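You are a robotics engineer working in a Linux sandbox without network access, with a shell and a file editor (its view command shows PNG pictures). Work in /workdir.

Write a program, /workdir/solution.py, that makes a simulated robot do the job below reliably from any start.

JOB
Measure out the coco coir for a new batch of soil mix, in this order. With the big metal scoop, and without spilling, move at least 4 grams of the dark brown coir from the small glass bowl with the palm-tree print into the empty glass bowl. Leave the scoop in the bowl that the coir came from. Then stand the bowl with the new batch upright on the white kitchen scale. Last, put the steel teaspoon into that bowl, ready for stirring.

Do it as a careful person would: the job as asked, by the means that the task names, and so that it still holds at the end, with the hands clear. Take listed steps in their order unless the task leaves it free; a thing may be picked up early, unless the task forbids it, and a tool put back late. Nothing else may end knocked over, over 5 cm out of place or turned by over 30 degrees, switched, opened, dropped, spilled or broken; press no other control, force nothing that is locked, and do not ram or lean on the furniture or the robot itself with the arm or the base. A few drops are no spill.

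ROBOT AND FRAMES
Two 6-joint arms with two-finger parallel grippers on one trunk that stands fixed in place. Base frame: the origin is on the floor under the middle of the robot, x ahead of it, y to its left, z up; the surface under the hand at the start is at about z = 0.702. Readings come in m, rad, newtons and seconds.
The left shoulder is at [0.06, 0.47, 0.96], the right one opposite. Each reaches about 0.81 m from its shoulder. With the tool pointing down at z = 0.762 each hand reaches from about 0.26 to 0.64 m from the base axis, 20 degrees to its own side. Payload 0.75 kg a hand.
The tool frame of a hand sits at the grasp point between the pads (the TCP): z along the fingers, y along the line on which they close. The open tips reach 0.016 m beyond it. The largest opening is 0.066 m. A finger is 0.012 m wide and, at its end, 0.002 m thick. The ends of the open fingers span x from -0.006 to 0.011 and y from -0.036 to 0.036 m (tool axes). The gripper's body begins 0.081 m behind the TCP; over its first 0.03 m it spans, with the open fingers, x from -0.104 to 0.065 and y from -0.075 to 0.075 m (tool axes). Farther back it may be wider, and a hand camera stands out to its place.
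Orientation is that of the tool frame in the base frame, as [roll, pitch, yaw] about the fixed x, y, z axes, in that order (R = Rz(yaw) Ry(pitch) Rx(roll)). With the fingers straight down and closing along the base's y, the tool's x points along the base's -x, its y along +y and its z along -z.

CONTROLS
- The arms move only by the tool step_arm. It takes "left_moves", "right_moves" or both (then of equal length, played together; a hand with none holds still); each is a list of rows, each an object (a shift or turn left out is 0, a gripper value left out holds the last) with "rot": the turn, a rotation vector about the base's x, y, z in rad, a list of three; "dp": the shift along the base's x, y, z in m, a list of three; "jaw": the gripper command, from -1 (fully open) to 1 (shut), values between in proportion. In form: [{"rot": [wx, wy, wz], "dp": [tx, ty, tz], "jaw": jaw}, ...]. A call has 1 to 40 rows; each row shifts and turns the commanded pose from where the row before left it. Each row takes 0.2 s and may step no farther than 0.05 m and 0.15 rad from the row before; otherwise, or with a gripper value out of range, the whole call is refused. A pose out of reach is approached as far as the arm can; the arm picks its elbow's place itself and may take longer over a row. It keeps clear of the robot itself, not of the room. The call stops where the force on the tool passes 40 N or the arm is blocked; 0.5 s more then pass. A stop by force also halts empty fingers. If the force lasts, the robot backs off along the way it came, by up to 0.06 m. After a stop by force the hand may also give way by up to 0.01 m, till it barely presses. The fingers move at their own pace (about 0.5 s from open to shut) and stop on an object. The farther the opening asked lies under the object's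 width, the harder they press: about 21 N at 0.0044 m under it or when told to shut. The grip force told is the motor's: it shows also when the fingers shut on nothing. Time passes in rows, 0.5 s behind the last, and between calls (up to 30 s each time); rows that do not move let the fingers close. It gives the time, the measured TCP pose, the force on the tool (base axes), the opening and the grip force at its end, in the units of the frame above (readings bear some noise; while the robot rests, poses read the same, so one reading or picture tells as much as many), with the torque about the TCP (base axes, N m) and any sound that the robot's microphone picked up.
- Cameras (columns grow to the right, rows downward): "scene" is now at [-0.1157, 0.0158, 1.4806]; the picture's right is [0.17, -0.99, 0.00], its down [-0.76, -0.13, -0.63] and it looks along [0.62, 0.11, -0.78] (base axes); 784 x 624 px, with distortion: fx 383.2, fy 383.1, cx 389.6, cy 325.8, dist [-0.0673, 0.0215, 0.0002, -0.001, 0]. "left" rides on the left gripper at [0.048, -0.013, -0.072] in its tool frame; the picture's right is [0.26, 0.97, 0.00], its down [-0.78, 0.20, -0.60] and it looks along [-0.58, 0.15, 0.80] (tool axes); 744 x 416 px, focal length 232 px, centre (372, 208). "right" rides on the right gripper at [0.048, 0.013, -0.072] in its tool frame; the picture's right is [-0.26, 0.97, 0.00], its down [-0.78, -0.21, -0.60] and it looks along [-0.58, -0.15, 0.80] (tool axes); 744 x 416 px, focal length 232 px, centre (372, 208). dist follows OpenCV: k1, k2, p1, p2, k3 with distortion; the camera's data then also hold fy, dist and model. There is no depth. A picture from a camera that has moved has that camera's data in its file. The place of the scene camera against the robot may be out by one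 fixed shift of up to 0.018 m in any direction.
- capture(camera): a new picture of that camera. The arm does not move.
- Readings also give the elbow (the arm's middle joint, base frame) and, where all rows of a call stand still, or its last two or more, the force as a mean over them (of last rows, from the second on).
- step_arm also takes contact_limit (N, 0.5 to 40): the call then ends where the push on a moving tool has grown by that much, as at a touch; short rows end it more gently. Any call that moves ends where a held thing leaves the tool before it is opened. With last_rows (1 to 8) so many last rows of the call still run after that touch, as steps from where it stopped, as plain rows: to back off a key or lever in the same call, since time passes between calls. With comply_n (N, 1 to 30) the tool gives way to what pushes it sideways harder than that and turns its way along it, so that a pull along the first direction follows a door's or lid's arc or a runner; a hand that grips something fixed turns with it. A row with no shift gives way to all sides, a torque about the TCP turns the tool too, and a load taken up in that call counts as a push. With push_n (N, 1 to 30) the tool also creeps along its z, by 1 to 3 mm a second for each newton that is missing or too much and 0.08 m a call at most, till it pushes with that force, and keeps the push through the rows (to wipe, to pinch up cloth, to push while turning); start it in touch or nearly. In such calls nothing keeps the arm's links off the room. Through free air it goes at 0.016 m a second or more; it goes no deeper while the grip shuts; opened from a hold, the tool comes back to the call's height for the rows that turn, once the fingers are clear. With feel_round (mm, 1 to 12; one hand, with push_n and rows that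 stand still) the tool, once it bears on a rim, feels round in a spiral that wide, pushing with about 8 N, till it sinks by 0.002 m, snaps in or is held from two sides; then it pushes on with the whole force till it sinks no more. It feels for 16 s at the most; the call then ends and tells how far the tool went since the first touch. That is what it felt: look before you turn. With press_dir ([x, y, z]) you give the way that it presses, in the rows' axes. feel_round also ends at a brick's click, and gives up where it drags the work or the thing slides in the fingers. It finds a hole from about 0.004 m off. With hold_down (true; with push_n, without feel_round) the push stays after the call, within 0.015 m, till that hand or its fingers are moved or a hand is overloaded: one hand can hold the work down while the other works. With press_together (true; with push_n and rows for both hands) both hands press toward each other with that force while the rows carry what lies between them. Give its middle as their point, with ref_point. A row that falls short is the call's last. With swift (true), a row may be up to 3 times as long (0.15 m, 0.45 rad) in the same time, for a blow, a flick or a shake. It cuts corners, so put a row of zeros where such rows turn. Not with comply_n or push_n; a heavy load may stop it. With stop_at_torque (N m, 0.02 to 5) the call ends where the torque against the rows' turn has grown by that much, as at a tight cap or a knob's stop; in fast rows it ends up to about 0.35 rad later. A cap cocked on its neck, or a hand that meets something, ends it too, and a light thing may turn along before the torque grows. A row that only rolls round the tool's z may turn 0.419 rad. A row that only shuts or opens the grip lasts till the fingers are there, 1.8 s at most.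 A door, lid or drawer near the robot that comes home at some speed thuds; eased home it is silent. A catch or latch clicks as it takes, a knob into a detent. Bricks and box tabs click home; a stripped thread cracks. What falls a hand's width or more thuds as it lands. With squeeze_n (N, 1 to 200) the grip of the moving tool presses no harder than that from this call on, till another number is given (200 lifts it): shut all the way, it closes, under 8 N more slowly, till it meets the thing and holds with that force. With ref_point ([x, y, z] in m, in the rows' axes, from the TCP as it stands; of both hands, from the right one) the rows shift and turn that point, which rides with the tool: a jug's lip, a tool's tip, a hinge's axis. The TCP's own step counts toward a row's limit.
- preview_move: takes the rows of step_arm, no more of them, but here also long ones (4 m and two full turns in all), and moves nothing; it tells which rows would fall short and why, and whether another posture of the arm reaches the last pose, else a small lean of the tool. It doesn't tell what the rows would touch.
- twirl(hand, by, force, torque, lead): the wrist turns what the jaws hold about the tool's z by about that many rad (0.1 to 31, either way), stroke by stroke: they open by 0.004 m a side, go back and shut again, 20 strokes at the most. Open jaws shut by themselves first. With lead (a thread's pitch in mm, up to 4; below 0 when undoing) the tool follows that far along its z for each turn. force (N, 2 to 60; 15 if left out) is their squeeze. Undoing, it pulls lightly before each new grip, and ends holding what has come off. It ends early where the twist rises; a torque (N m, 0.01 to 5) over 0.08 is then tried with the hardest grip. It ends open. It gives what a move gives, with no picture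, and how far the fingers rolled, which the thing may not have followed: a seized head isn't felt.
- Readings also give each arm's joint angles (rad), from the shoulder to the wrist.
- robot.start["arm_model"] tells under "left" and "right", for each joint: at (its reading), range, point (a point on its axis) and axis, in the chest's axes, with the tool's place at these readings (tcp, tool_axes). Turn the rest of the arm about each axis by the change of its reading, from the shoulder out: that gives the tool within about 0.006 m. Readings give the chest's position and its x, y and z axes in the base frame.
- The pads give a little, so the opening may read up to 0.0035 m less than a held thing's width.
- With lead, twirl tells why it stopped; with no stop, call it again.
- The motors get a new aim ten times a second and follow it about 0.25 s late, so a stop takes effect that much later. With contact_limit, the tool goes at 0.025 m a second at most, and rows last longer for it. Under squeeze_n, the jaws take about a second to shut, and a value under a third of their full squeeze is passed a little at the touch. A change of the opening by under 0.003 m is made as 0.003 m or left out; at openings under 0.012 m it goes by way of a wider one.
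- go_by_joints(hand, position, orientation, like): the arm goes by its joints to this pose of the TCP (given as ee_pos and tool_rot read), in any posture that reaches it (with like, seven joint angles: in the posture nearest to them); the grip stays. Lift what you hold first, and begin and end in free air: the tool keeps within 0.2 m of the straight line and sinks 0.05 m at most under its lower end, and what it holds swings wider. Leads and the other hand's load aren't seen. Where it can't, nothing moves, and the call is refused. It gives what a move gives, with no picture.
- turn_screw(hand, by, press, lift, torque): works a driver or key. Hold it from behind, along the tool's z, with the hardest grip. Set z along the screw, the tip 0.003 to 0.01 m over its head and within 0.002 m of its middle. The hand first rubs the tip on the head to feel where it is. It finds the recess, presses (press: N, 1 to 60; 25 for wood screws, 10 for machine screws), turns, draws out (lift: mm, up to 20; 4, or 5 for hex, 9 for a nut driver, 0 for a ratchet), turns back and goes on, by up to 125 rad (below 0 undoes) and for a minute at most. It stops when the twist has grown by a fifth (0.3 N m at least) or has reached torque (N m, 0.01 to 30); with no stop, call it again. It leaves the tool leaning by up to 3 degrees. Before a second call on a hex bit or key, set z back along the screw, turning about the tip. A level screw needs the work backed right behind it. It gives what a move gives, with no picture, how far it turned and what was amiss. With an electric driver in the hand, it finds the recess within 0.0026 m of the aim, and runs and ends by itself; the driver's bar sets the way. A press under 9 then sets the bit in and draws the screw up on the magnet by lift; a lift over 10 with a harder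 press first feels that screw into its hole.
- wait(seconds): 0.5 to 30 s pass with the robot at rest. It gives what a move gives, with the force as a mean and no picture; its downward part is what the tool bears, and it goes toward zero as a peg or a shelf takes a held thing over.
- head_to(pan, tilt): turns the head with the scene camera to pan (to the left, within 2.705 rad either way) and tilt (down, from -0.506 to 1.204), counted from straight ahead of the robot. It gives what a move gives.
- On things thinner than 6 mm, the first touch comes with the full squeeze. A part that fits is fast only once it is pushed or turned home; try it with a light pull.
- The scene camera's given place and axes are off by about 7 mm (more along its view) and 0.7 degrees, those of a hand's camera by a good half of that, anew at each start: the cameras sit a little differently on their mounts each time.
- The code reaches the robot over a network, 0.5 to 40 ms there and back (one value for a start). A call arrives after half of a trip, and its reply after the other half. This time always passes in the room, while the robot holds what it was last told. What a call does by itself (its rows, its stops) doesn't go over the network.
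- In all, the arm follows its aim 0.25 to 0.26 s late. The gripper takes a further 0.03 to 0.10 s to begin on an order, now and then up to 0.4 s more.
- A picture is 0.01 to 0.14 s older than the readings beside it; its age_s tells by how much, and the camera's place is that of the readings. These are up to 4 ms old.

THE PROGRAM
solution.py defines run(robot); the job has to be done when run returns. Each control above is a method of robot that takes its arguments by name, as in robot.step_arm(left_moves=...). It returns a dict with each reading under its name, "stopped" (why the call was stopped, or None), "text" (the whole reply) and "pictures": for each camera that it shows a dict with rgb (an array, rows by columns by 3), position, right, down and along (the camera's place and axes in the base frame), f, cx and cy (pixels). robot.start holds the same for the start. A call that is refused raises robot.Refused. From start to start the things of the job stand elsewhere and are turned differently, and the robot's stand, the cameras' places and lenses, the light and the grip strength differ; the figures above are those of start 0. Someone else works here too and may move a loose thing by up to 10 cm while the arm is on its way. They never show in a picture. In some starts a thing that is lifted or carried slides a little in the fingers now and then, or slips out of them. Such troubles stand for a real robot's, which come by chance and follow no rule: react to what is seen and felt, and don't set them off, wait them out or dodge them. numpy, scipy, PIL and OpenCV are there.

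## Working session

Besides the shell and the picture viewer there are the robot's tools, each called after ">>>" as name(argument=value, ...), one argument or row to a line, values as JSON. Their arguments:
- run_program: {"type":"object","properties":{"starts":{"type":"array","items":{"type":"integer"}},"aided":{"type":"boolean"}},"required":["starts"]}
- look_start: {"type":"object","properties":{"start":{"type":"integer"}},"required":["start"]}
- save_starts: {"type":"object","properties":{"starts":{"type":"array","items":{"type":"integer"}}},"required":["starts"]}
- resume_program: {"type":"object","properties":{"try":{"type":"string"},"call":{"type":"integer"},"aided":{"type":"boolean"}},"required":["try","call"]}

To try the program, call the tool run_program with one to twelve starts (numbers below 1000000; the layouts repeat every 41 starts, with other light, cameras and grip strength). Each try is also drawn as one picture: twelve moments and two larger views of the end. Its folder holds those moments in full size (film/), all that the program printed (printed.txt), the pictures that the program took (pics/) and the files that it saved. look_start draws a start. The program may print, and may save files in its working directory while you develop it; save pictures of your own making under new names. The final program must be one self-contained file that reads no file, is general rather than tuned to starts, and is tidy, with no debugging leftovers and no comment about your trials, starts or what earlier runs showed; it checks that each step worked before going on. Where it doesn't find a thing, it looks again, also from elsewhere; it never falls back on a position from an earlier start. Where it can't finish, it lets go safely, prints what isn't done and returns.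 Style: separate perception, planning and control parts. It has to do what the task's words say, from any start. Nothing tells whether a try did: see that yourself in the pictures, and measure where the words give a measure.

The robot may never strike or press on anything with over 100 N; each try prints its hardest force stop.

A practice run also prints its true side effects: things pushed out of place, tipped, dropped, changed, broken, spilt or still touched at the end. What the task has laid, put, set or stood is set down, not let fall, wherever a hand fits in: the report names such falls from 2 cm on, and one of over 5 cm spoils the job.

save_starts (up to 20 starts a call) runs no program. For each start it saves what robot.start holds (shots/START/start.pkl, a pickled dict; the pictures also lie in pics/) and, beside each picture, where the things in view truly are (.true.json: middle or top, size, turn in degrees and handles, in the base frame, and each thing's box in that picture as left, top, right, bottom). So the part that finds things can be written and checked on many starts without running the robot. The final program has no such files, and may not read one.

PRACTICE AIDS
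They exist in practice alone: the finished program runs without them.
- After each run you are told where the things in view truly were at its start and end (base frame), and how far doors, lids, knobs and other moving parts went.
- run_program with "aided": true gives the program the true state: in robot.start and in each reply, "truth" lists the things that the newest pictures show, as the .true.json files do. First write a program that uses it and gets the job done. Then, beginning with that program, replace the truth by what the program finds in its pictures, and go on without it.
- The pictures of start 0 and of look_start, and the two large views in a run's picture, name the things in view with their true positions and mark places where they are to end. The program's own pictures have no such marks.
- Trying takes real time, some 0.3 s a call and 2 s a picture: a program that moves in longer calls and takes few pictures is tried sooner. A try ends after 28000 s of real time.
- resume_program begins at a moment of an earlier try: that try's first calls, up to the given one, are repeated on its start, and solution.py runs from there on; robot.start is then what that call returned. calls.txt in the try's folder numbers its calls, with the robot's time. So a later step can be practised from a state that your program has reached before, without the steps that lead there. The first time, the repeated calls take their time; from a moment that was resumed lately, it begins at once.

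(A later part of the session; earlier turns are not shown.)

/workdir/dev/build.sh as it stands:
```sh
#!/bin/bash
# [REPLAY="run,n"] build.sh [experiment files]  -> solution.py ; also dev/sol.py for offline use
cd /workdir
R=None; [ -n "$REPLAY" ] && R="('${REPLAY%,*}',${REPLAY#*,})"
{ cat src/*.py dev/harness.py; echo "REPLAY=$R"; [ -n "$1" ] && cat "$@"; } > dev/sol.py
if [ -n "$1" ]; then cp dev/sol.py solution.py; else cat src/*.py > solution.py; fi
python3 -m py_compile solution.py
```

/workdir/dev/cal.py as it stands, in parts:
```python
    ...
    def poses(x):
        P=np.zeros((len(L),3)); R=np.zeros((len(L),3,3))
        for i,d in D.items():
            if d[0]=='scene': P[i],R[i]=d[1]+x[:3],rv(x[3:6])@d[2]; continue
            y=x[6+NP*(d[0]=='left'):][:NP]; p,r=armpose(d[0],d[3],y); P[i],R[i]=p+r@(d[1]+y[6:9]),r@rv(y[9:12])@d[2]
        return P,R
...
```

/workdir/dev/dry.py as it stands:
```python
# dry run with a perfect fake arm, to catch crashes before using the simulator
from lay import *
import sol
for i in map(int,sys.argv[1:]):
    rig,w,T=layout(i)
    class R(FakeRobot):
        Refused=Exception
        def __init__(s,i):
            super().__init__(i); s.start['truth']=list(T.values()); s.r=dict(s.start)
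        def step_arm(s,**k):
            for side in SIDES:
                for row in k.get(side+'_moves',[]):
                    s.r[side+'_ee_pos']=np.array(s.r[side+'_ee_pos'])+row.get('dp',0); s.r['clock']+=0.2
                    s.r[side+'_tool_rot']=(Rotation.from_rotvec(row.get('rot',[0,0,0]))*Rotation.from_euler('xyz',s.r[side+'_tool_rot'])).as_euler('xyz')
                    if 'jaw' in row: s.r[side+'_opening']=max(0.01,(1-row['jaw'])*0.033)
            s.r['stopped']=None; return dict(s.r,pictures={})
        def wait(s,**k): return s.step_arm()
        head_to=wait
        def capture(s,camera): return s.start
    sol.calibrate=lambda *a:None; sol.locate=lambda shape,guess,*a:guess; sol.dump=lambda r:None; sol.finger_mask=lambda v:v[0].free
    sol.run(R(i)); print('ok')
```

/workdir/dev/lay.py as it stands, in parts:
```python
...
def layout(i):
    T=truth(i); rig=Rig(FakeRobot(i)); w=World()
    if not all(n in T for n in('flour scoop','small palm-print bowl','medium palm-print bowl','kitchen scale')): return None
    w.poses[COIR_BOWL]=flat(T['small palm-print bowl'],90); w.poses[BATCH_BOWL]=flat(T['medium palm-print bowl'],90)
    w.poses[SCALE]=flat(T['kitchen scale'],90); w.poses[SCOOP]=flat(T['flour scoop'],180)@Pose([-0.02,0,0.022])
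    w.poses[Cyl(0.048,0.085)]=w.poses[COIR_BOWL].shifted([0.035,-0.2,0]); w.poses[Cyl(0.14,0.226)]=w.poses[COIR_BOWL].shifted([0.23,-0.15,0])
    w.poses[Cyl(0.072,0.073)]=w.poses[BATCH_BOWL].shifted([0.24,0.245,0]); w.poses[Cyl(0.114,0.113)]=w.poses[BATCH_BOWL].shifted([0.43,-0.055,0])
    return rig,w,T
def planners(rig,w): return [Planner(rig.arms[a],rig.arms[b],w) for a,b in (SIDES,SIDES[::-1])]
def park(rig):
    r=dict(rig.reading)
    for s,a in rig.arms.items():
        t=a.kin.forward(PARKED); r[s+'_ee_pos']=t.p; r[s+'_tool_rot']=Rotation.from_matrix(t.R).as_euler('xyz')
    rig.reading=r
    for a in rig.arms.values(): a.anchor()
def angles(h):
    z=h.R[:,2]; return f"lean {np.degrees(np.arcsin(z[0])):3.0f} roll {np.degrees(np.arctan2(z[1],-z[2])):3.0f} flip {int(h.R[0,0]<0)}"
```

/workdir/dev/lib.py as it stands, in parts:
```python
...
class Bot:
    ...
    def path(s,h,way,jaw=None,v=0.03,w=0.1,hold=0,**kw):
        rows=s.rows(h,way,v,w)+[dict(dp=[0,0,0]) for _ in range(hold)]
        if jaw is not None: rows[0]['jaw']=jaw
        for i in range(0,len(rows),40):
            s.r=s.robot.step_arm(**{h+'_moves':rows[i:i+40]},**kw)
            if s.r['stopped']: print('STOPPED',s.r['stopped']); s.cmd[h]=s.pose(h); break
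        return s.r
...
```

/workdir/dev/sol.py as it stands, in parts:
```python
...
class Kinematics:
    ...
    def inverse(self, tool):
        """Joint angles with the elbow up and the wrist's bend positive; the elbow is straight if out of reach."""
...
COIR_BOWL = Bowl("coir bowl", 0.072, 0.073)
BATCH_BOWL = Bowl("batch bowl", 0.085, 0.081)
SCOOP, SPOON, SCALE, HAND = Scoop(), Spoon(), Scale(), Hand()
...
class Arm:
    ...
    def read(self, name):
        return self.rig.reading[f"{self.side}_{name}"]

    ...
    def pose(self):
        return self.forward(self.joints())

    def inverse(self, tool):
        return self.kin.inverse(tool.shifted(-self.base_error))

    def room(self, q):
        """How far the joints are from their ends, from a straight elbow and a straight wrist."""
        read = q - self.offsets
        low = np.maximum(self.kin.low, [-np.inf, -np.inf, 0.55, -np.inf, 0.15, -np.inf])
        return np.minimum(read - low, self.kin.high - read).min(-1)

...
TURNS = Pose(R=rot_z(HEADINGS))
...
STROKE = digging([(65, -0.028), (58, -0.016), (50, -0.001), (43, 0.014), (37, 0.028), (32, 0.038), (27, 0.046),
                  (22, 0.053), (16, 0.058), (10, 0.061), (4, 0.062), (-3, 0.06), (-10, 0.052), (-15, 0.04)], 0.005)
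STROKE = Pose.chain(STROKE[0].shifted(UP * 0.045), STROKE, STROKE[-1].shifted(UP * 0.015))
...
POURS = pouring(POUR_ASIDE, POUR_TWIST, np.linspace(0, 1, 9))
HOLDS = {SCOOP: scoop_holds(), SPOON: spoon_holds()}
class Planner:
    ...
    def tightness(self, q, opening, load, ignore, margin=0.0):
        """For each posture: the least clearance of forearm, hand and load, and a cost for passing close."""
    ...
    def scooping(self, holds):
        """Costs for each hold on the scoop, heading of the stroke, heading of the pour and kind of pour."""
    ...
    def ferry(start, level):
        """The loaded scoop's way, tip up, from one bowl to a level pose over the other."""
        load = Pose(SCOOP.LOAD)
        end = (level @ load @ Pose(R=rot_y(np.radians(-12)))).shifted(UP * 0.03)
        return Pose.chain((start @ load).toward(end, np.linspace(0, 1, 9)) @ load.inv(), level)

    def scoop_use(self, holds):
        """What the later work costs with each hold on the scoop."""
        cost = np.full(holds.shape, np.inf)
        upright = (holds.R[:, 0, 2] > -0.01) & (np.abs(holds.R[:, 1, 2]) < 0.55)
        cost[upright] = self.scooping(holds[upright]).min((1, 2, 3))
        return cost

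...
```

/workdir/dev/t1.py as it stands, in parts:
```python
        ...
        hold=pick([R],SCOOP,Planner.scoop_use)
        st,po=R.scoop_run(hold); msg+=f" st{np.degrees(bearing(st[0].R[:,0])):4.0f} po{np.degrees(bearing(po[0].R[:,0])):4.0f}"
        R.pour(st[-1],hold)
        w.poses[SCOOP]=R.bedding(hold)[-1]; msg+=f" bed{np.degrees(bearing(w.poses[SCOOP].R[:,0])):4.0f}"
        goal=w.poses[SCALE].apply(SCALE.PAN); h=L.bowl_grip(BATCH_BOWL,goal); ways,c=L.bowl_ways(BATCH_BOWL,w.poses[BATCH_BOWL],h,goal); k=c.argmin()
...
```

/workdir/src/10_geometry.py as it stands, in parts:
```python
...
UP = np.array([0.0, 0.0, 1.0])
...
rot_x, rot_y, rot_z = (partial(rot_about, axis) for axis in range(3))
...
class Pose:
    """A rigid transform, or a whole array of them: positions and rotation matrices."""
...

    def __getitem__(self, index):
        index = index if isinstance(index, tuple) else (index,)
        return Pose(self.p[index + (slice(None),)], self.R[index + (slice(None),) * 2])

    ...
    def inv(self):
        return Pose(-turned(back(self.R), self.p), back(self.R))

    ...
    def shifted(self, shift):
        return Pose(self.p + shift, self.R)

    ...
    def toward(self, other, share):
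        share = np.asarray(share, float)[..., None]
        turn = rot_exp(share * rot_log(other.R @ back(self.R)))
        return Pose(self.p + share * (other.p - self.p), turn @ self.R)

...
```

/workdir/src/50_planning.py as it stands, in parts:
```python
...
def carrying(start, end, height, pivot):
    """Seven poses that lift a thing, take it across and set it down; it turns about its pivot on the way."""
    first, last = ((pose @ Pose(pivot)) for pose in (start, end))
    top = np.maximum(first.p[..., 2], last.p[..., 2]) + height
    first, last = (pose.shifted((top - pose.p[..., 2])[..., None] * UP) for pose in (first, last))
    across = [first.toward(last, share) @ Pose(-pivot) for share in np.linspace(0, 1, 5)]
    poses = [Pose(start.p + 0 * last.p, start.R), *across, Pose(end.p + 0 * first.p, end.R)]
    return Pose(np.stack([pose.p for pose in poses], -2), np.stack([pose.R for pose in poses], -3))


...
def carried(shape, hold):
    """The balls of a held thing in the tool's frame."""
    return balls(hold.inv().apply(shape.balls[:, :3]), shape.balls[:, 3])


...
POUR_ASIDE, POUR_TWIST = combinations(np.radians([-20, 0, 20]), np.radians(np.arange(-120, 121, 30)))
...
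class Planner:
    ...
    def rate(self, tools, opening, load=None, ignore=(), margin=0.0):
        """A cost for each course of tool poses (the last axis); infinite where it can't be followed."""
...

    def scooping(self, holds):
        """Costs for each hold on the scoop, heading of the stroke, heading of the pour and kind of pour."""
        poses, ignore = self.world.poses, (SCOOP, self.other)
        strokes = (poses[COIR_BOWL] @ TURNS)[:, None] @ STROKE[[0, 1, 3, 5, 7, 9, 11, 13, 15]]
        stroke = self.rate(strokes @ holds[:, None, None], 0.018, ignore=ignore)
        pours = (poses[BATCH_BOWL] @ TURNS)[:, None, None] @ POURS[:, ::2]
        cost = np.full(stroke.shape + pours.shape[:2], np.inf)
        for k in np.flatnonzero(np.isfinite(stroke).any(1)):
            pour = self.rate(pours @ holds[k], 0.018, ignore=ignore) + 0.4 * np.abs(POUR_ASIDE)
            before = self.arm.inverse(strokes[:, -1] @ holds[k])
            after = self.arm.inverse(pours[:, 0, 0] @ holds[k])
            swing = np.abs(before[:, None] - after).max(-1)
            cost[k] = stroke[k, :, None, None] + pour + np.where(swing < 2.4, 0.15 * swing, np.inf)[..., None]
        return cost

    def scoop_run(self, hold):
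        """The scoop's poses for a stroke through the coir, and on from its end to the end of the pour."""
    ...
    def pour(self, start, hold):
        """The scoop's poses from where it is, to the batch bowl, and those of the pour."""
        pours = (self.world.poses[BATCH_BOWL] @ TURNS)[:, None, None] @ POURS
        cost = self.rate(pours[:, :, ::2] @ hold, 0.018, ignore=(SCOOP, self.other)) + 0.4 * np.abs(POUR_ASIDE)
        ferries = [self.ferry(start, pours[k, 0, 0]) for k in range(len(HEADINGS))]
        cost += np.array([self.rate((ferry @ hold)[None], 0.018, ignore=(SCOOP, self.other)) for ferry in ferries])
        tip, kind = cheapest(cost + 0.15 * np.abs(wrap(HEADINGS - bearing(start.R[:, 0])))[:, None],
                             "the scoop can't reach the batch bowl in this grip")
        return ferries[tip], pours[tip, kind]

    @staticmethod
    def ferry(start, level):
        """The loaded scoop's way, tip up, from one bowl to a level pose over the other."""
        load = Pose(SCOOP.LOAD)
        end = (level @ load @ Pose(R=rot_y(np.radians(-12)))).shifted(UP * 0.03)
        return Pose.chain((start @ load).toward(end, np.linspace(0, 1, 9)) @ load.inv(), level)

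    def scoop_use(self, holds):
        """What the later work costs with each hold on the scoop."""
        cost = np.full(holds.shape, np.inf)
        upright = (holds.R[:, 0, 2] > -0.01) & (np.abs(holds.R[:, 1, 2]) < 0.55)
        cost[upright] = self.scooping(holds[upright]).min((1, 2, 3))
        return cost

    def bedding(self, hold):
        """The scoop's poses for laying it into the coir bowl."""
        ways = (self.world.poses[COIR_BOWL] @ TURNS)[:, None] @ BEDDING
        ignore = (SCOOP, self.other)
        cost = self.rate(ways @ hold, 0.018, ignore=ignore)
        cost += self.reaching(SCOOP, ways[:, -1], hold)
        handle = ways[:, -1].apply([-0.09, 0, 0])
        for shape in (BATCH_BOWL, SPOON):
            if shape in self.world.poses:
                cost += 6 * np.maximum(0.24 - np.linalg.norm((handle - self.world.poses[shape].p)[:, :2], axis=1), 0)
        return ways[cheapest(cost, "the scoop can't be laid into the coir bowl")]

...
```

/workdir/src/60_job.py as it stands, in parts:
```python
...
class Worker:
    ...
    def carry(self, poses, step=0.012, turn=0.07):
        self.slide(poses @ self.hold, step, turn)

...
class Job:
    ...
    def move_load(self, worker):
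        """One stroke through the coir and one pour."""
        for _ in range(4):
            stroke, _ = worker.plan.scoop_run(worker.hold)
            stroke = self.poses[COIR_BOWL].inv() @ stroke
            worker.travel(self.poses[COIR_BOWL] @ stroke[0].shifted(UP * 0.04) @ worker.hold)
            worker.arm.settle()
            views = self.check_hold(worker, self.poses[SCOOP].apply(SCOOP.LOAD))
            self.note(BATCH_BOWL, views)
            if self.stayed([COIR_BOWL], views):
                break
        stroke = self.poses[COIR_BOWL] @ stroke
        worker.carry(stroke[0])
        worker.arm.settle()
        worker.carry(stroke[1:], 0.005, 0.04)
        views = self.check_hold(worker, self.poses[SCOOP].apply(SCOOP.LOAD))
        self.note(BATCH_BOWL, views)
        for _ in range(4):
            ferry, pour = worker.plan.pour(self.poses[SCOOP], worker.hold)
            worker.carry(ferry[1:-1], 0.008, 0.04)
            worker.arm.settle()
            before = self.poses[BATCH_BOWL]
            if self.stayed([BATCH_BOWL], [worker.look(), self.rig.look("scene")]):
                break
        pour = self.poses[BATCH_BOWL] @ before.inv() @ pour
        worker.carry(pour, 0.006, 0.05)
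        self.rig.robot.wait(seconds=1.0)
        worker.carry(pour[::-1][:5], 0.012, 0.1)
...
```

```bash
cd /workdir && export OMP_NUM_THREADS=1 OPENBLAS_NUM_THREADS=1; grep TROUB /tmp/a.txt | cut -c60-200; python3 - <<'E'
import sys; sys.path.insert(0,'/workdir/dev')
from lay import *
rig,w,T=layout(0); park(rig); R,L=planners(rig,w)
H,aw,_=HOLDS[SCOOP]; use=R.scoop_use(H)
for k in np.argsort(use+aw)[:14]:
    h=H[k]; c=R.scooping(h[None])[0]; d,t,kind=np.unravel_index(c.argmin(),c.shape)
    st=w.poses[COIR_BOWL]@TURNS[d]@STROKE; po=w.poses[BATCH_BOWL]@TURNS[t]@POURS[kind]
    f=R.ferry(st[-1],po[0])@h; q=R.arm.inverse(f)
    print(angles(h),round(use[k],2),np.isfinite(c).sum(),'room st',R.arm.room(R.arm.inverse(st@h)).min().round(2),'po',R.arm.room(R.arm.inverse(po@h)).min().round(2),'ferry',R.arm.room(q).min().round(2),R.tightness(q,0.018,None,(SCOOP,R.other))[0].round(3))
E
```

```text
20 h0.01 r |  20   15  0 TROUBLE the scoop can't reach both bowls in this grip 1s
75 h0.01 r |  20   15  0 TROUBLE the scoop can't reach both bowls in this grip 2s
lean  20 roll  15 flip 1 0.72 56 room st 0.37 po 0.32 ferry 0.16 [0.022 0.018 0.018 0.02  0.019 0.015 0.014 0.015 0.017 0.031]
lean  20 roll  15 flip 0 0.79 88 room st 0.38 po 0.41 ferry 0.41 [ 0.023  0.01  -0.001 -0.014 -0.011 -0.009 -0.006 -0.004 -0.002  0.02 ]
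lean  10 roll  15 flip 0 0.83 48 room st 0.3 po 0.33 ferry 0.32 [0.015 0.012 0.012 0.011 0.01  0.013 0.015 0.017 0.019 0.032]
lean  40 roll  30 flip 1 0.84 60 room st 0.29 po 0.33 ferry 0.35 [0.031 0.028 0.029 0.033 0.039 0.048 0.055 0.043 0.034 0.032]
lean  30 roll  15 flip 1 1.06 76 room st 0.35 po 0.37 ferry 0.38 [ 0.023  0.017  0.016  0.014  0.002 -0.006 -0.007 -0.005 -0.003  0.011]
lean  30 roll -15 flip 1 1.07 19 room st 0.28 po 0.39 ferry 0.39 [0.025 0.021 0.018 0.024 0.03  0.032 0.027 0.026 0.031 0.024]
lean  20 roll -15 flip 0 1.19 6 room st 0.17 po 0.39 ferry 0.28 [0.029 0.023 0.02  0.025 0.032 0.032 0.029 0.027 0.032 0.026]
lean  10 roll  15 flip 1 1.2 24 room st 0.31 po 0.32 ferry 0.33 [0.014 0.01  0.011 0.013 0.014 0.015 0.02  0.025 0.024 0.029]
lean  20 roll -15 flip 1 1.21 7 room st 0.15 po 0.38 ferry 0.28 [0.03  0.021 0.018 0.024 0.03  0.032 0.028 0.026 0.031 0.024]
lean  30 roll  30 flip 1 1.17 23 room st 0.21 po 0.43 ferry 0.37 [0.03  0.032 0.035 0.04  0.047 0.055 0.052 0.041 0.032 0.031]
lean  10 roll  30 flip 0 1.17 36 room st 0.25 po 0.29 ferry 0.26 [0.012 0.008 0.01  0.001 0.    0.002 0.005 0.007 0.009 0.024]
lean  40 roll  30 flip 0 1.18 3 room st 0.32 po 0.42 ferry 0.04 [ 0.02  -0.008 -0.026 -0.028 -0.013  0.019  0.052  0.036  0.03   0.033]
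lean  30 roll   0 flip 1 1.42 22 room st 0.15 po 0.29 ferry 0.16 [0.022 0.02  0.021 0.012 0.004 0.001 0.003 0.009 0.018 0.03 ]
lean  40 roll   0 flip 1 1.45 60 room st 0.13 po 0.4 ferry 0.4 [0.022 0.023 0.021 0.022 0.024 0.026 0.027 0.029 0.037 0.031]
```

```bash
cd /workdir && python3 - <<'E'
s=open('src/10_geometry.py').read()
s=s.replace('''    def __getitem__(self, index):''','''    @staticmethod
    def courses(*stages):
        """Arrays of poses, joined along a new last axis."""
        shape = np.broadcast_shapes(*(stage.shape for stage in stages))
        return Pose(np.stack([np.broadcast_to(stage.p, shape + (3,)) for stage in stages], -2),
                    np.stack([np.broadcast_to(stage.R, shape + (3, 3)) for stage in stages], -3))

    def __getitem__(self, index):''')
open('src/10_geometry.py','w').write(s)
s=open('src/50_planning.py').read()
s=s.replace('''    poses = [Pose(start.p + 0 * last.p, start.R), *across, Pose(end.p + 0 * first.p, end.R)]
    return Pose(np.stack([pose.p for pose in poses], -2), np.stack([pose.R for pose in poses], -3))
''','''    return Pose.courses(start, *across, end)


def ferrying(start, level):
    """The loaded scoop's way, tip up, from one bowl to over a level pose in the other."""
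    load = Pose(SCOOP.LOAD)
    first, last = start @ load, (level @ load @ Pose(R=rot_y(np.radians(-10)))).shifted(UP * 0.035)
    return Pose.courses(*(first.toward(last, share).shifted(UP * 0.015 * np.sin(np.pi * share)) @ load.inv()
                          for share in np.linspace(0, 1, 7)))
''')
a=s.index('    def scooping(self, holds):'); b=s.index('    def bedding(self, hold):')
s=s[:a]+'''    def pouring_after(self, starts, hold):
        """For each pose of the loaded scoop: the cost of the best pour from there, the way to it, and the pour."""
        ignore = (SCOOP, self.other)
        pours = (self.world.poses[BATCH_BOWL] @ TURNS)[:, None, None] @ POURS
        cost = self.rate(pours[:, :, ::2] @ hold, 0.018, ignore=ignore) + 0.4 * np.abs(POUR_ASIDE)
        tips = np.argsort(cost.min(1))[:8]
        pours, cost = pours[tips, cost[tips].argmin(1)], cost[tips].min(1)
        ferries = ferrying(starts[:, None], pours[:, 0])
        cost = cost + self.rate(ferries @ hold, 0.018, carried(SCOOP, hold), ignore)
        best = cost.argmin(1)
        return cost.min(1), ferries[np.arange(len(best)), best], pours[best]

    def stroke(self, hold):
        """The cost of the best stroke through the coir, with the pour after it, and the scoop's poses for it."""
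        strokes = (self.world.poses[COIR_BOWL] @ TURNS)[:, None] @ STROKE
        cost = self.rate(strokes[:, 1::2] @ hold, 0.018, ignore=(SCOOP, self.other))
        cost += 0.5 * self.rate(strokes[:, :1].shifted(UP * 0.04) @ hold, 0.018, ignore=(SCOOP, self.other))
        best = np.argsort(cost)[:4]
        if np.isfinite(cost).any():
            cost[best] += self.pouring_after(strokes[best, -1], hold)[0]
        k = best[cost[best].argmin()]
        return cost[k], strokes[k]

    def scoop_use(self, holds):
        """What the later work costs with each hold on the scoop."""
        upright = (holds.R[:, 0, 2] > -0.01) & (np.abs(holds.R[:, 1, 2]) < 0.55)
        return np.array([self.stroke(holds[k])[0] if fit else np.inf for k, fit in enumerate(upright)])

'''+s[b:]
open('src/50_planning.py','w').write(s)
s=open('src/60_job.py').read()
s=s.replace("stroke, _ = worker.plan.scoop_run(worker.hold)","_, stroke = worker.plan.stroke(worker.hold)")
s=s.replace('''            ferry, pour = worker.plan.pour(self.poses[SCOOP], worker.hold)
            worker.carry(ferry[1:-1], 0.008, 0.04)''','''            _, ferry, pour = (part[0] for part in worker.plan.pouring_after(self.poses[SCOOP][None], worker.hold))
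            worker.carry(ferry[1:], 0.008, 0.04)''')
open('src/60_job.py','w').write(s)
t=open('dev/t1.py').read()
t=t.replace("st,po=R.scoop_run(hold);","c,st=R.stroke(hold); c2,f,po=(x[0] for x in R.pouring_after(st[-1:],hold)); msg+=f' c{c:.1f}';").replace("        R.pour(st[-1],hold)\n","")
open('dev/t1.py','w').write(t)
E
export OMP_NUM_THREADS=1 OPENBLAS_NUM_THREADS=1; dev/build.sh
(python3 dev/t1.py $(seq 0 20) > /tmp/a.txt 2>&1 &  python3 dev/t1.py $(seq 21 40) > /tmp/b.txt 2>&1; wait); echo; cat /tmp/a.txt /tmp/b.txt | sed 's/|| spoon.* //' | cut -c1-130; grep -c TROUB /tmp/a.txt /tmp/b.txt
```

```text
 0 [ 0.246 -0.152] -38 r | -15  -30  1 -> [ 0.326 -0.232]  45 h0.01 r |  40   30  1 c0.9 st  45 po  60 bed  30 3s
 1 [ 0.31  -0.331]  51 r |  10   15  0 c0.6 st -60 po -15 bed -15 3s
 2 [ 0.276 -0.327]  96 r |  40   15  1 c0.4 st  54 po  73 bed  39 2s
 3 [ 0.319 -0.244]  56 r |  30   15  1 c1.0 st -30 po  15 bed  15 2s
 4 [ 0.264 -0.156] -93 r |  30    0  0 c0.5 st  75 po 103 bed  75 2s
 5 [ 0.224 -0.227]  56 r | -15   45  1 -> [ 0.264 -0.307]  90 h0.01 r |  40   30  1 c0.4 st  45 po  60 bed  45 4s
 6 [ 0.317 -0.141] -84 r |   0    0  1 -> [ 0.357 -0.301] -60 h0.01 r |  40    0  1 c0.8 st  75 po  90 bed  45 3s
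 7 [ 0.325 -0.178]-147 r |  20   15  1 c1.0 st -30 po   0 bed   0 2s
 8 [ 0.273 -0.311]  99 r |  40    0  0 c1.0 st  75 po  90 bed  75 2s
 9 [ 0.248 -0.116] -88 r |   0  -30  1 -> [ 0.328 -0.236]-105 h0.01 r |  10   15  0 c1.0 st -45 po  15 bed -30 3s
10 [ 0.271 -0.42 ]  94 r |  30   15  1 c0.5 st  60 po  75 bed  30 2s
11 [ 0.285 -0.363] -67 r |  20  -15  1 c0.9 st -45 po  30 bed  60 3s
12 [ 0.239 -0.117] -18 r | -30    0  1 -> [ 0.319 -0.277]  60 h0.01 r |  40   30  1 c0.9 st  45 po  60 bed  30 3s
13 [ 0.31 -0.2 ] -90 r |  10    0  1 c1.5 st -64 po  45 bed  86 2s
14 [ 0.241 -0.346] -47 r | -30  -30  1 -> [ 0.281 -0.346]-105 h0.01 r |  30    0  0 c0.4 st  75 po 105 bed  75 5s
15 [ 0.279 -0.189] 105 r |  10   30  0 c1.8 st -30 po  15 bed -30 2s
16 [ 0.231 -0.212]  20 r | -30    0  1 -> [ 0.311 -0.292] 105 h0.01 r |  30    0  0 c0.5 st  75 po  90 bed  75 4s
17 [ 0.298 -0.18 ] -99 r |  20    0  0 c0.7 st -36 po  30 bed  69 2s
18 [ 0.264 -0.149]-163 r |  20   15  1 c1.3 st -30 po  30 bed   0 1s
19 [ 0.251 -0.218]-135 r |  30    0  0 c0.5 st  75 po  90 bed  75 2s
20 [ 0.267 -0.267]  44 r |   0   30  1 -> [ 0.307 -0.307] 105 h0.01 r |  30    0  1 c0.4 st -33 po  30 bed  42 4s
21 [ 0.27  -0.158] 176 r |  20   15  1 c1.3 st -30 po  30 bed   0 1s
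22 [ 0.313 -0.156]-102 r |   0    0  0 -> [ 0.353 -0.196]-120 h0.01 r |  10   30  0 c1.8 st -30 po  15 bed -30 3s
23 [ 0.268 -0.162]-113 r |   0  -15  0 -> [ 0.308 -0.242]-120 h0.01 r |  10   15  0 c1.5 st -45 po  30 bed -15 2s
24 [ 0.264 -0.144]-103 r |   0  -15  1 -> [ 0.304 -0.304]-120 h0.01 r |  40   30  1 c0.5 st  45 po  76 bed  45 3s
25 [ 0.309 -0.351] 101 r |  30    0  0 c0.5 st  75 po  90 bed  75 3s
26 [ 0.238 -0.295]  86 r |  30   30  1 c0.6 st  36 po  75 bed  36 3s
27 [ 0.31  -0.271]  66 r |  30   15  1 c1.0 st -30 po  15 bed  15 2s
28 [ 0.231 -0.252] -18 r | -30    0  1 -> [ 0.311 -0.332] -90 h0.01 r |  30    0  0 c0.5 st  75 po  90 bed  75 5s
29 [ 0.261 -0.165] -81 r | -15  -15  1 -> [ 0.341 -0.285] -75 h0.01 r |  40    0  1 c0.6 st  75 po  90 bed  30 3s
30 [ 0.26  -0.118] -55 r | -30  -15  1 -> [ 0.3   -0.158]  60 h0.01 r |  10   30  0 c1.5 st -27 po  15 bed -12 2s
31 [ 0.282 -0.234]  32 r | -15    0  1 -> [ 0.322 -0.234]  75 h0.01 r |  10   15  0 c1.0 st -45 po  15 bed -30 4s
32 [ 0.234 -0.17 ] -19 r | -30    0  1 -> [ 0.314 -0.25 ]  75 h0.01 r |  40   30  1 c0.9 st  45 po  60 bed  30 4s
33 [ 0.235 -0.195]  33 r | -15   30  1 -> [ 0.275 -0.235]  75 h0.01 r |  40   30  1 c0.5 st  45 po  75 bed  45 4s
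34 [ 0.228 -0.121] -38 r | -30  -30  1 -> [ 0.348 -0.281]  60 h0.01 r |  40   30  1 c0.9 st  45 po  60 bed  30 2s
35 [ 0.28  -0.206]-110 r |  10  -15  1 -> [ 0.32  -0.206]-105 h0.01 r |  10   15  0 c1.5 st -45 po  30 bed -15 3s
36 [ 0.274 -0.262]   9 r | -15    0  1 -> [ 0.314 -0.262]  75 h0.01 r |  10   15  0 c1.0 st -45 po  15 bed -30 4s
37 [ 0.255 -0.28 ] 126 r |  30    0  0 c0.7 st  76 po  90 bed  76 2s
38 [ 0.269 -0.241] -57 r | -15  -15  1 -> [ 0.309 -0.361] -90 h0.01 r |  30    0  0 c0.5 st  75 po  90 bed  75 5s
39 [ 0.241 -0.193]   0 r | -30    0  1 -> [ 0.321 -0.353] -75 h0.01 r |  30    0  0 c0.5 st  75 po  90 bed  75 4s
40 [ 0.221 -0.274]  58 r |   0   45  1 -> [ 0.261 -0.474]  90 h0.01 r |  40   30  1 c0.4 st  45 po  75 bed  45 4s
/tmp/a.txt:0
/tmp/b.txt:0
```

```bash
cd /workdir && export OMP_NUM_THREADS=1 OPENBLAS_NUM_THREADS=1; dev/build.sh dev/stub.py dev/trace.py && python3 dev/dry.py 1 40 | grep -c '^ok'; python3 dev/dry.py 14 | tail -3
```

```text
2
[358 v86 t375] release
[360 v86 t377] inspect batch bowl
ok
```

>>> run_program(
  starts=[16,34,40,1,14,28,22,7],
  aided=true,
)

```text
start 16: the program ran to its end; ended at 511 s after 316 calls; force stops 0; side effects: none; picture: runs/015_start16/film.png
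truly, at the start (base frame, m): flour scoop middle [0.25, -0.205, 0.723], turned -160.0 degrees; small palm-print bowl middle [0.46, -0.17, 0.738], turned -90.0 degrees; medium palm-print bowl middle [0.37, 0.0, 0.742], turned -90.0 degrees; kitchen scale pan top [0.338, 0.19, 0.72], turned -90.0 degrees; teaspoon middle [0.579, 0.058, 0.709], turned -86.0 degrees; kitchen scale middle [0.32, 0.19, 0.711], turned -90.0 degrees; kitchen scale tare button middle [0.234, 0.135, 0.721], slid to -0.0 (shut 0.0, open 0.002); small flamingo bowl middle [0.61, 0.245, 0.738], turned -35.0 degrees; plain glass tumbler middle [0.515, 0.375, 0.745], turned -20.0 degrees; palm-print tumbler middle [0.64, 0.385, 0.745], turned 0.0 degrees; paper cocktail parasol middle [0.821, 0.169, 0.83], turned -85.0 degrees
truly, at the end (base frame, m): flour scoop middle [0.453, -0.21, 0.787], turned -104.0 degrees; small palm-print bowl middle [0.463, -0.164, 0.738], turned -89.0 degrees; medium palm-print bowl middle [0.336, 0.195, 0.76], turned -94.0 degrees; kitchen scale pan top [0.338, 0.19, 0.72], turned -90.0 degrees; teaspoon middle [0.321, 0.193, 0.76], turned -13.0 degrees; small nursery pot middle [0.498, -0.37, 0.744], turned -90.0 degrees; plain glass tumbler middle [0.515, 0.375, 0.745], turned -20.0 degrees; wooden spoon middle [0.25, -0.65, 0.71], turned -90.0 degrees
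truly, parts that move: kitchen scale tare button slides from 0 (shut) to 2 (open) mm: -0 at the start, -0 to -0 on the way, -0 at the end

start 34: the program ran to its end; ended at 154 s after 99 calls; force stops 1, the hardest at 40 N; side effects: none; picture: runs/015_start34/film.png
truly, at the start (base frame, m): flour scoop middle [0.244, -0.133, 0.723], turned 142.0 degrees; small palm-print bowl middle [0.46, -0.07, 0.738], turned -90.0 degrees; medium palm-print bowl middle [0.37, 0.1, 0.742], turned -90.0 degrees; kitchen scale pan top [0.338, 0.29, 0.72], turned -90.0 degrees; teaspoon middle [0.582, 0.116, 0.709], turned -81.0 degrees; kitchen scale middle [0.32, 0.29, 0.711], turned -90.0 degrees; kitchen scale tare button middle [0.234, 0.235, 0.721], slid to -0.0 (shut 0.0, open 0.002); small flamingo bowl middle [0.61, 0.345, 0.738], turned -35.0 degrees; plain glass tumbler middle [0.515, 0.475, 0.745], turned -20.0 degrees; palm-print tumbler middle [0.64, 0.485, 0.745], turned 0.0 degrees; small nursery pot middle [0.495, -0.27, 0.744], turned -90.0 degrees
truly, at the end (base frame, m): flour scoop middle [0.319, -0.253, 0.723], turned -123.0 degrees; small palm-print bowl middle [0.46, -0.07, 0.738], turned -90.0 degrees; medium palm-print bowl middle [0.37, 0.1, 0.742], turned -90.0 degrees; kitchen scale pan top [0.338, 0.29, 0.72], turned -90.0 degrees; teaspoon middle [0.582, 0.116, 0.709], turned -81.0 degrees; small nursery pot middle [0.495, -0.27, 0.744], turned -90.0 degrees; wooden spoon middle [0.25, -0.55, 0.71], turned -90.0 degrees; potted climbing plant middle [0.69, -0.22, 0.815], turned -90.0 degrees; plain glass tumbler middle [0.515, 0.475, 0.745], turned -20.0 degrees; kitchen scale middle [0.32, 0.29, 0.711],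 turned -90.0 degrees
truly, parts that move: kitchen scale tare button slides from 0 (shut) to 2 (open) mm: -0 at the start, -0 to -0 on the way, -0 at the end; plant mister bottle trigger turns from 0 (shut) to 20 (open) degrees: -0 at the start, -0 to -0 on the way, -0 at the end
^^^^^^^^^^^^^^^^^^^^^^^^^^^^^^^^^^^^^^^^^^^^^^^^^^^^^^^^^^^^^^^^^^^^^^^^^
  File "solution.py", line 478, in _send
    raise Trouble(f"the {self.side} arm stopped: {self.rig.reading['stopped']}")
<run_path>.Trouble: the right arm stopped: stopped in row 4 (right hand): the force on the tool passed its limit at 40 N (the readings are from after the stop); the commanded pose is now the measured one

start 40: the program ran to its end; ended at 120 s after 76 calls; force stops 0; side effects: none; picture: runs/015_start40/film.png
truly, at the start (base frame, m): flour scoop middle [0.232, -0.257, 0.723], turned -122.0 degrees; small palm-print bowl middle [0.41, -0.17, 0.738], turned -90.0 degrees; medium palm-print bowl middle [0.32, 0.0, 0.742], turned -90.0 degrees; kitchen scale pan top [0.288, 0.19, 0.72], turned -90.0 degrees; teaspoon middle [0.54, 0.096, 0.709], turned 178.0 degrees; kitchen scale middle [0.27, 0.19, 0.711], turned -90.0 degrees; small nursery pot middle [0.445, -0.37, 0.744], turned -90.0 degrees; small flamingo bowl middle [0.56, 0.245, 0.738], turned -35.0 degrees; plain glass tumbler middle [0.465, 0.375, 0.745], turned -20.0 degrees; potted climbing plant middle [0.64, -0.32, 0.815], turned -90.0 degrees
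truly, at the end (base frame, m): flour scoop middle [0.203, -0.302, 0.723], turned -121.0 degrees; small palm-print bowl middle [0.41, -0.17, 0.738], turned -90.0 degrees; medium palm-print bowl middle [0.32, 0.0, 0.742], turned -90.0 degrees; kitchen scale pan top [0.288, 0.19, 0.72], turned -90.0 degrees; teaspoon middle [0.54, 0.096, 0.709], turned 178.0 degrees; small nursery pot middle [0.445, -0.37, 0.744], turned -90.0 degrees; potted climbing plant middle [0.64, -0.32, 0.815], turned -90.0 degrees; plain glass tumbler middle [0.465, 0.375, 0.745], turned -20.0 degrees; kitchen scale tare button middle [0.184, 0.135, 0.721], slid to -0.0 (shut 0.0, open 0.002); kitchen scale middle [0.27, 0.19, 0.711], turned -90.0 degrees
truly, parts that move: kitchen scale tare button slides from 0 (shut) to 2 (open) mm: -0 at the start, -0 to -0 on the way, -0 at the end
", line 990, in plan_pick
    best, = cheapest(np.array([option[0] for option in options]), f"the {shape.name} can't be picked up where it lies")
            ~~~~~~~~^^^^^^^^^^^^^^^^^^^^^^^^^^^^^^^^^^^^^^^^^^^^^^^^^^^^^^^^^^^^^^^^^^^^^^^^^^^^^^^^^^^^^^^^^^^^^^^^^^^
  File "solution.py", line 766, in cheapest
    raise Trouble(failure)
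<run_path>.Trouble: the scoop can't be picked up where it lies

start 1: the program ran to its end; ended at 109 s after 70 calls; force stops 1, the hardest at 40 N; side effects: scoop is still touched; picture: runs/015_start1/film.png
truly, at the start (base frame, m): flour scoop middle [0.323, -0.315, 0.723], turned -129.0 degrees; small palm-print bowl middle [0.51, -0.22, 0.738], turned -90.0 degrees; medium palm-print bowl middle [0.42, -0.05, 0.742], turned -90.0 degrees; kitchen scale pan top [0.388, 0.14, 0.72], turned -90.0 degrees; teaspoon middle [0.554, -0.057, 0.709], turned 84.0 degrees; kitchen scale tare button middle [0.284, 0.085, 0.721], slid to -0.0 (shut 0.0, open 0.002); kitchen scale middle [0.37, 0.14, 0.711], turned -90.0 degrees; small nursery pot middle [0.545, -0.42, 0.744], turned -90.0 degrees; plain glass tumbler middle [0.565, 0.325, 0.745], turned -20.0 degrees; small flamingo bowl middle [0.66, 0.195, 0.738], turned -35.0 degrees; potted climbing plant middle [0.74, -0.37, 0.815], turned -90.0 degrees
truly, at the end (base frame, m): flour scoop middle [0.324, -0.314, 0.723], turned -130.0 degrees; small palm-print bowl middle [0.51, -0.22, 0.738], turned -90.0 degrees; medium palm-print bowl middle [0.42, -0.05, 0.742], turned -90.0 degrees; kitchen scale pan top [0.388, 0.14, 0.72], turned -90.0 degrees; teaspoon middle [0.554, -0.057, 0.709], turned 84.0 degrees; small nursery pot middle [0.545, -0.42, 0.744], turned -90.0 degrees; wooden spoon middle [0.3, -0.7, 0.71], turned -90.0 degrees; potted climbing plant middle [0.74, -0.37, 0.815], turned -90.0 degrees; kitchen scale tare button middle [0.284, 0.085, 0.721], slid to -0.0 (shut 0.0, open 0.002)
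truly, parts that move: kitchen scale tare button slides from 0 (shut) to 2 (open) mm: -0 at the start, -0 to -0 on the way, -0 at the end
^^^^^^^^^^^^^^^^^^^^^^^^^^^^^^^^^^^^^^^^^^^^^^^^^^^^^^^^^^^^^^^^^^^^^^^^^
  File "solution.py", line 478, in _send
    raise Trouble(f"the {self.side} arm stopped: {self.rig.reading['stopped']}")
<run_path>.Trouble: the right arm stopped: stopped in row 4 (right hand): the force on the tool passed its limit at 40 N (the readings are from after the stop); the commanded pose is now the measured one

start 14: the program ran to its end; ended at 112 s after 71 calls; force stops 1, the hardest at 48 N; side effects: none; picture: runs/015_start14/film.png
truly, at the start (base frame, m): flour scoop middle [0.255, -0.361, 0.723], turned 133.0 degrees; small palm-print bowl middle [0.46, -0.22, 0.738], turned -90.0 degrees; medium palm-print bowl middle [0.37, -0.05, 0.742], turned -90.0 degrees; kitchen scale pan top [0.338, 0.14, 0.72], turned -90.0 degrees; teaspoon middle [0.552, -0.054, 0.709], turned -150.0 degrees; kitchen scale tare button middle [0.234, 0.085, 0.721], slid to -0.0 (shut 0.0, open 0.002); kitchen scale middle [0.32, 0.14, 0.711], turned -90.0 degrees; small flamingo bowl middle [0.61, 0.195, 0.738], turned -35.0 degrees; small nursery pot middle [0.495, -0.42, 0.744], turned -90.0 degrees; plain glass tumbler middle [0.515, 0.325, 0.745], turned -20.0 degrees
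truly, at the end (base frame, m): flour scoop middle [0.255, -0.361, 0.723], turned 133.0 degrees; small palm-print bowl middle [0.46, -0.22, 0.738], turned -90.0 degrees; medium palm-print bowl middle [0.37, -0.05, 0.742], turned -90.0 degrees; kitchen scale pan top [0.338, 0.14, 0.72], turned -90.0 degrees; teaspoon middle [0.552, -0.054, 0.709], turned -150.0 degrees; small nursery pot middle [0.495, -0.42, 0.744], turned -90.0 degrees; wooden spoon middle [0.25, -0.7, 0.71], turned -90.0 degrees; kitchen scale tare button middle [0.234, 0.085, 0.721], slid to -0.0 (shut 0.0, open 0.002); potted climbing plant middle [0.69, -0.37, 0.815], turned -90.0 degrees; plain glass tumbler middle [0.515, 0.325, 0.745], turned -20.0 degrees
truly, parts that move: kitchen scale tare button slides from 0 (shut) to 2 (open) mm: -0 at the start, -0 to -0 on the way, -0 at the end
._send(self._rows_to(self.goal))
    ~~~~~~~~~~^^^^^^^^^^^^^^^^^^^^^^^^^^
  File "solution.py", line 478, in _send
    raise Trouble(f"the {self.side} arm stopped: {self.rig.reading['stopped']}")
<run_path>.Trouble: the right arm stopped: stopped in row 1 (right hand): the force on the tool passed its limit at 48 N (the readings are from after the stop); the commanded pose is now the measured one

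start 28: the program ran to its end; ended at 111 s after 73 calls; force stops 1, the hardest at 40 N; side effects: scoop is still touched; picture: runs/015_start28/film.png
truly, at the start (base frame, m): flour scoop middle [0.25, -0.258, 0.723], turned 162.0 degrees; small palm-print bowl middle [0.46, -0.17, 0.738], turned -90.0 degrees; medium palm-print bowl middle [0.37, 0.0, 0.742], turned -90.0 degrees; kitchen scale pan top [0.338, 0.19, 0.72], turned -90.0 degrees; teaspoon middle [0.582, 0.063, 0.709], turned -159.0 degrees; kitchen scale tare button middle [0.234, 0.135, 0.721], slid to -0.0 (shut 0.0, open 0.002); kitchen scale middle [0.32, 0.19, 0.711], turned -90.0 degrees; small nursery pot middle [0.495, -0.37, 0.744], turned -90.0 degrees
truly, at the end (base frame, m): flour scoop middle [0.249, -0.256, 0.723], turned 167.0 degrees; small palm-print bowl middle [0.46, -0.17, 0.738], turned -90.0 degrees; medium palm-print bowl middle [0.37, 0.0, 0.742], turned -90.0 degrees; kitchen scale pan top [0.338, 0.19, 0.72], turned -90.0 degrees; teaspoon middle [0.582, 0.063, 0.709], turned -159.0 degrees; small nursery pot middle [0.495, -0.37, 0.744], turned -90.0 degrees; kitchen scale tare button middle [0.234, 0.135, 0.721], slid to -0.0 (shut 0.0, open 0.002); plain glass tumbler middle [0.515, 0.375, 0.745], turned -20.0 degrees; wooden spoon middle [0.25, -0.65, 0.71], turned -90.0 degrees; kitchen scale middle [0.32, 0.19, 0.711], turned -90.0 degrees; potted climbing plant middle [0.69, -0.32, 0.815], turned -90.0 degrees
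truly, parts that move: kitchen scale tare button slides from 0 (shut) to 2 (open) mm: -0 at the start, -0 to -0 on the way, -0 at the end
._send(self._rows_to(self.goal))
    ~~~~~~~~~~^^^^^^^^^^^^^^^^^^^^^^^^^^
  File "solution.py", line 478, in _send
    raise Trouble(f"the {self.side} arm stopped: {self.rig.reading['stopped']}")
<run_path>.Trouble: the right arm stopped: stopped in row 1 (right hand): the force on the tool passed its limit at 40 N (the readings are from after the stop); the commanded pose is now the measured one

start 22: the program ran to its end; ended at 411 s after 264 calls; force stops 1, the hardest at 40 N; side effects: something was spilt; picture: runs/015_start22/film.png
truly, at the start (base frame, m): flour scoop middle [0.309, -0.176, 0.723], turned 78.0 degrees; small palm-print bowl middle [0.51, -0.02, 0.738], turned -90.0 degrees; medium palm-print bowl middle [0.42, 0.15, 0.742], turned -90.0 degrees; kitchen scale pan top [0.388, 0.34, 0.72], turned -90.0 degrees; teaspoon middle [0.622, 0.16, 0.709], turned 56.0 degrees; kitchen scale tare button middle [0.284, 0.285, 0.721], slid to -0.0 (shut 0.0, open 0.002); kitchen scale middle [0.37, 0.34, 0.711], turned -90.0 degrees; small nursery pot middle [0.545, -0.22, 0.744], turned -90.0 degrees; small flamingo bowl middle [0.66, 0.395, 0.738], turned -35.0 degrees; potted climbing plant middle [0.74, -0.17, 0.815], turned -90.0 degrees
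truly, at the end (base frame, m): flour scoop middle [0.462, 0.001, 0.789], turned 157.0 degrees; small palm-print bowl middle [0.51, -0.02, 0.738], turned -90.0 degrees; medium palm-print bowl middle [0.385, 0.342, 0.76], turned -95.0 degrees; kitchen scale pan top [0.388, 0.34, 0.72], turned -90.0 degrees; teaspoon middle [0.622, 0.16, 0.709], turned 56.0 degrees; big palm-print bowl middle [0.85, 0.094, 0.758], turned -90.0 degrees; small flamingo bowl middle [0.66, 0.395, 0.738], turned -35.0 degrees; flamingo tumbler middle [0.892, 0.253, 0.745], turned -90.0 degrees; kitchen scale middle [0.37, 0.34, 0.711], turned -90.0 degrees; tall flamingo glass middle [0.879, 0.32, 0.782], turned -90.0 degrees; paper cocktail parasol middle [0.871, 0.319, 0.83], turned -85.0 degrees; potted climbing plant middle [0.74, -0.17, 0.815], turned -90.0 degrees; spotted paper straw middle [0.892, 0.315, 0.825], turned -88.0 degrees; kitchen scale tare button middle [0.284, 0.285, 0.721], slid to -0.0 (shut 0.0, open 0.002); flamingo stirrer middle [0.888, 0.329, 0.808], turned -89.0 degrees; wooden spoon middle [0.3, -0.5, 0.71], turned -90.0 degrees
truly, parts that move: kitchen scale tare button slides from 0 (shut) to 2 (open) mm: -0 at the start, -0 to -0 on the way, -0 at the end; plant mister bottle trigger turns from 0 (shut) to 20 (open) degrees: -0 at the start, -0 to -0 on the way, -0 at the end; right table drawer slides from 0 (shut) to 300 (open) mm: 0 at the start, 0 to 0 on the way, 0 at the end
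lf._send(self._rows_to(self.goal))
    ~~~~~~~~~~^^^^^^^^^^^^^^^^^^^^^^^^^^
  File "solution.py", line 478, in _send
    raise Trouble(f"the {self.side} arm stopped: {self.rig.reading['stopped']}")
<run_path>.Trouble: the left arm stopped: stopped in row 1 (left hand): the force on the tool passed its limit at 40 N (the readings are from after the stop); the commanded pose is now the measured one

start 7: the program ran to its end; ended at 156 s after 93 calls; force stops 0; side effects: spilled 7 ml or g; scoop is still touched; something was spilt; picture: runs/015_start7/film.png
truly, at the start (base frame, m): flour scoop middle [0.308, -0.189, 0.723], turned 33.0 degrees; small palm-print bowl middle [0.51, -0.12, 0.738], turned -90.0 degrees; medium palm-print bowl middle [0.42, 0.05, 0.742], turned -90.0 degrees; kitchen scale pan top [0.388, 0.24, 0.72], turned -90.0 degrees; teaspoon middle [0.61, 0.09, 0.709], turned -163.0 degrees; kitchen scale tare button middle [0.284, 0.185, 0.721], slid to -0.0 (shut 0.0, open 0.002); kitchen scale middle [0.37, 0.24, 0.711], turned -90.0 degrees; small nursery pot middle [0.545, -0.32, 0.744], turned -90.0 degrees; small flamingo bowl middle [0.66, 0.295, 0.738], turned -35.0 degrees
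truly, at the end (base frame, m): flour scoop middle [0.459, -0.072, 0.798], turned 143.0 degrees; small palm-print bowl middle [0.51, -0.12, 0.738], turned -90.0 degrees; medium palm-print bowl middle [0.42, 0.05, 0.742], turned -90.0 degrees; kitchen scale pan top [0.388, 0.24, 0.72], turned -90.0 degrees; teaspoon middle [0.61, 0.09, 0.709], turned -163.0 degrees; kitchen scale tare button middle [0.284, 0.185, 0.721], slid to -0.0 (shut 0.0, open 0.002); small nursery pot middle [0.545, -0.32, 0.744], turned -90.0 degrees; kitchen scale middle [0.37, 0.24, 0.711], turned -90.0 degrees; potted climbing plant middle [0.74, -0.27, 0.815], turned -90.0 degrees; small flamingo bowl middle [0.66, 0.295, 0.738], turned -35.0 degrees; plain glass tumbler middle [0.565, 0.425, 0.745], turned -20.0 degrees; big palm-print bowl middle [0.85, -0.006, 0.758], turned -90.0 degrees
truly, parts that move: kitchen scale tare button slides from 0 (shut) to 2 (open) mm: -0 at the start, -0 to -0 on the way, -0 at the end
~~~~~~~~~^^^^^^^^^^^^^^^^^^^^^^^^^^^^^^^^^^^^^^^^^^
  File "solution.py", line 1081, in observe
    best, = cheapest(np.array([option[0] for option in options]), "no camera can get a view")
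            ~~~~~~~~^^^^^^^^^^^^^^^^^^^^^^^^^^^^^^^^^^^^^^^^^^^^^^^^^^^^^^^^^^^^^^^^^^^^^^^^^
  File "solution.py", line 766, in cheapest
    raise Trouble(failure)
<run_path>.Trouble: no camera can get a view
```

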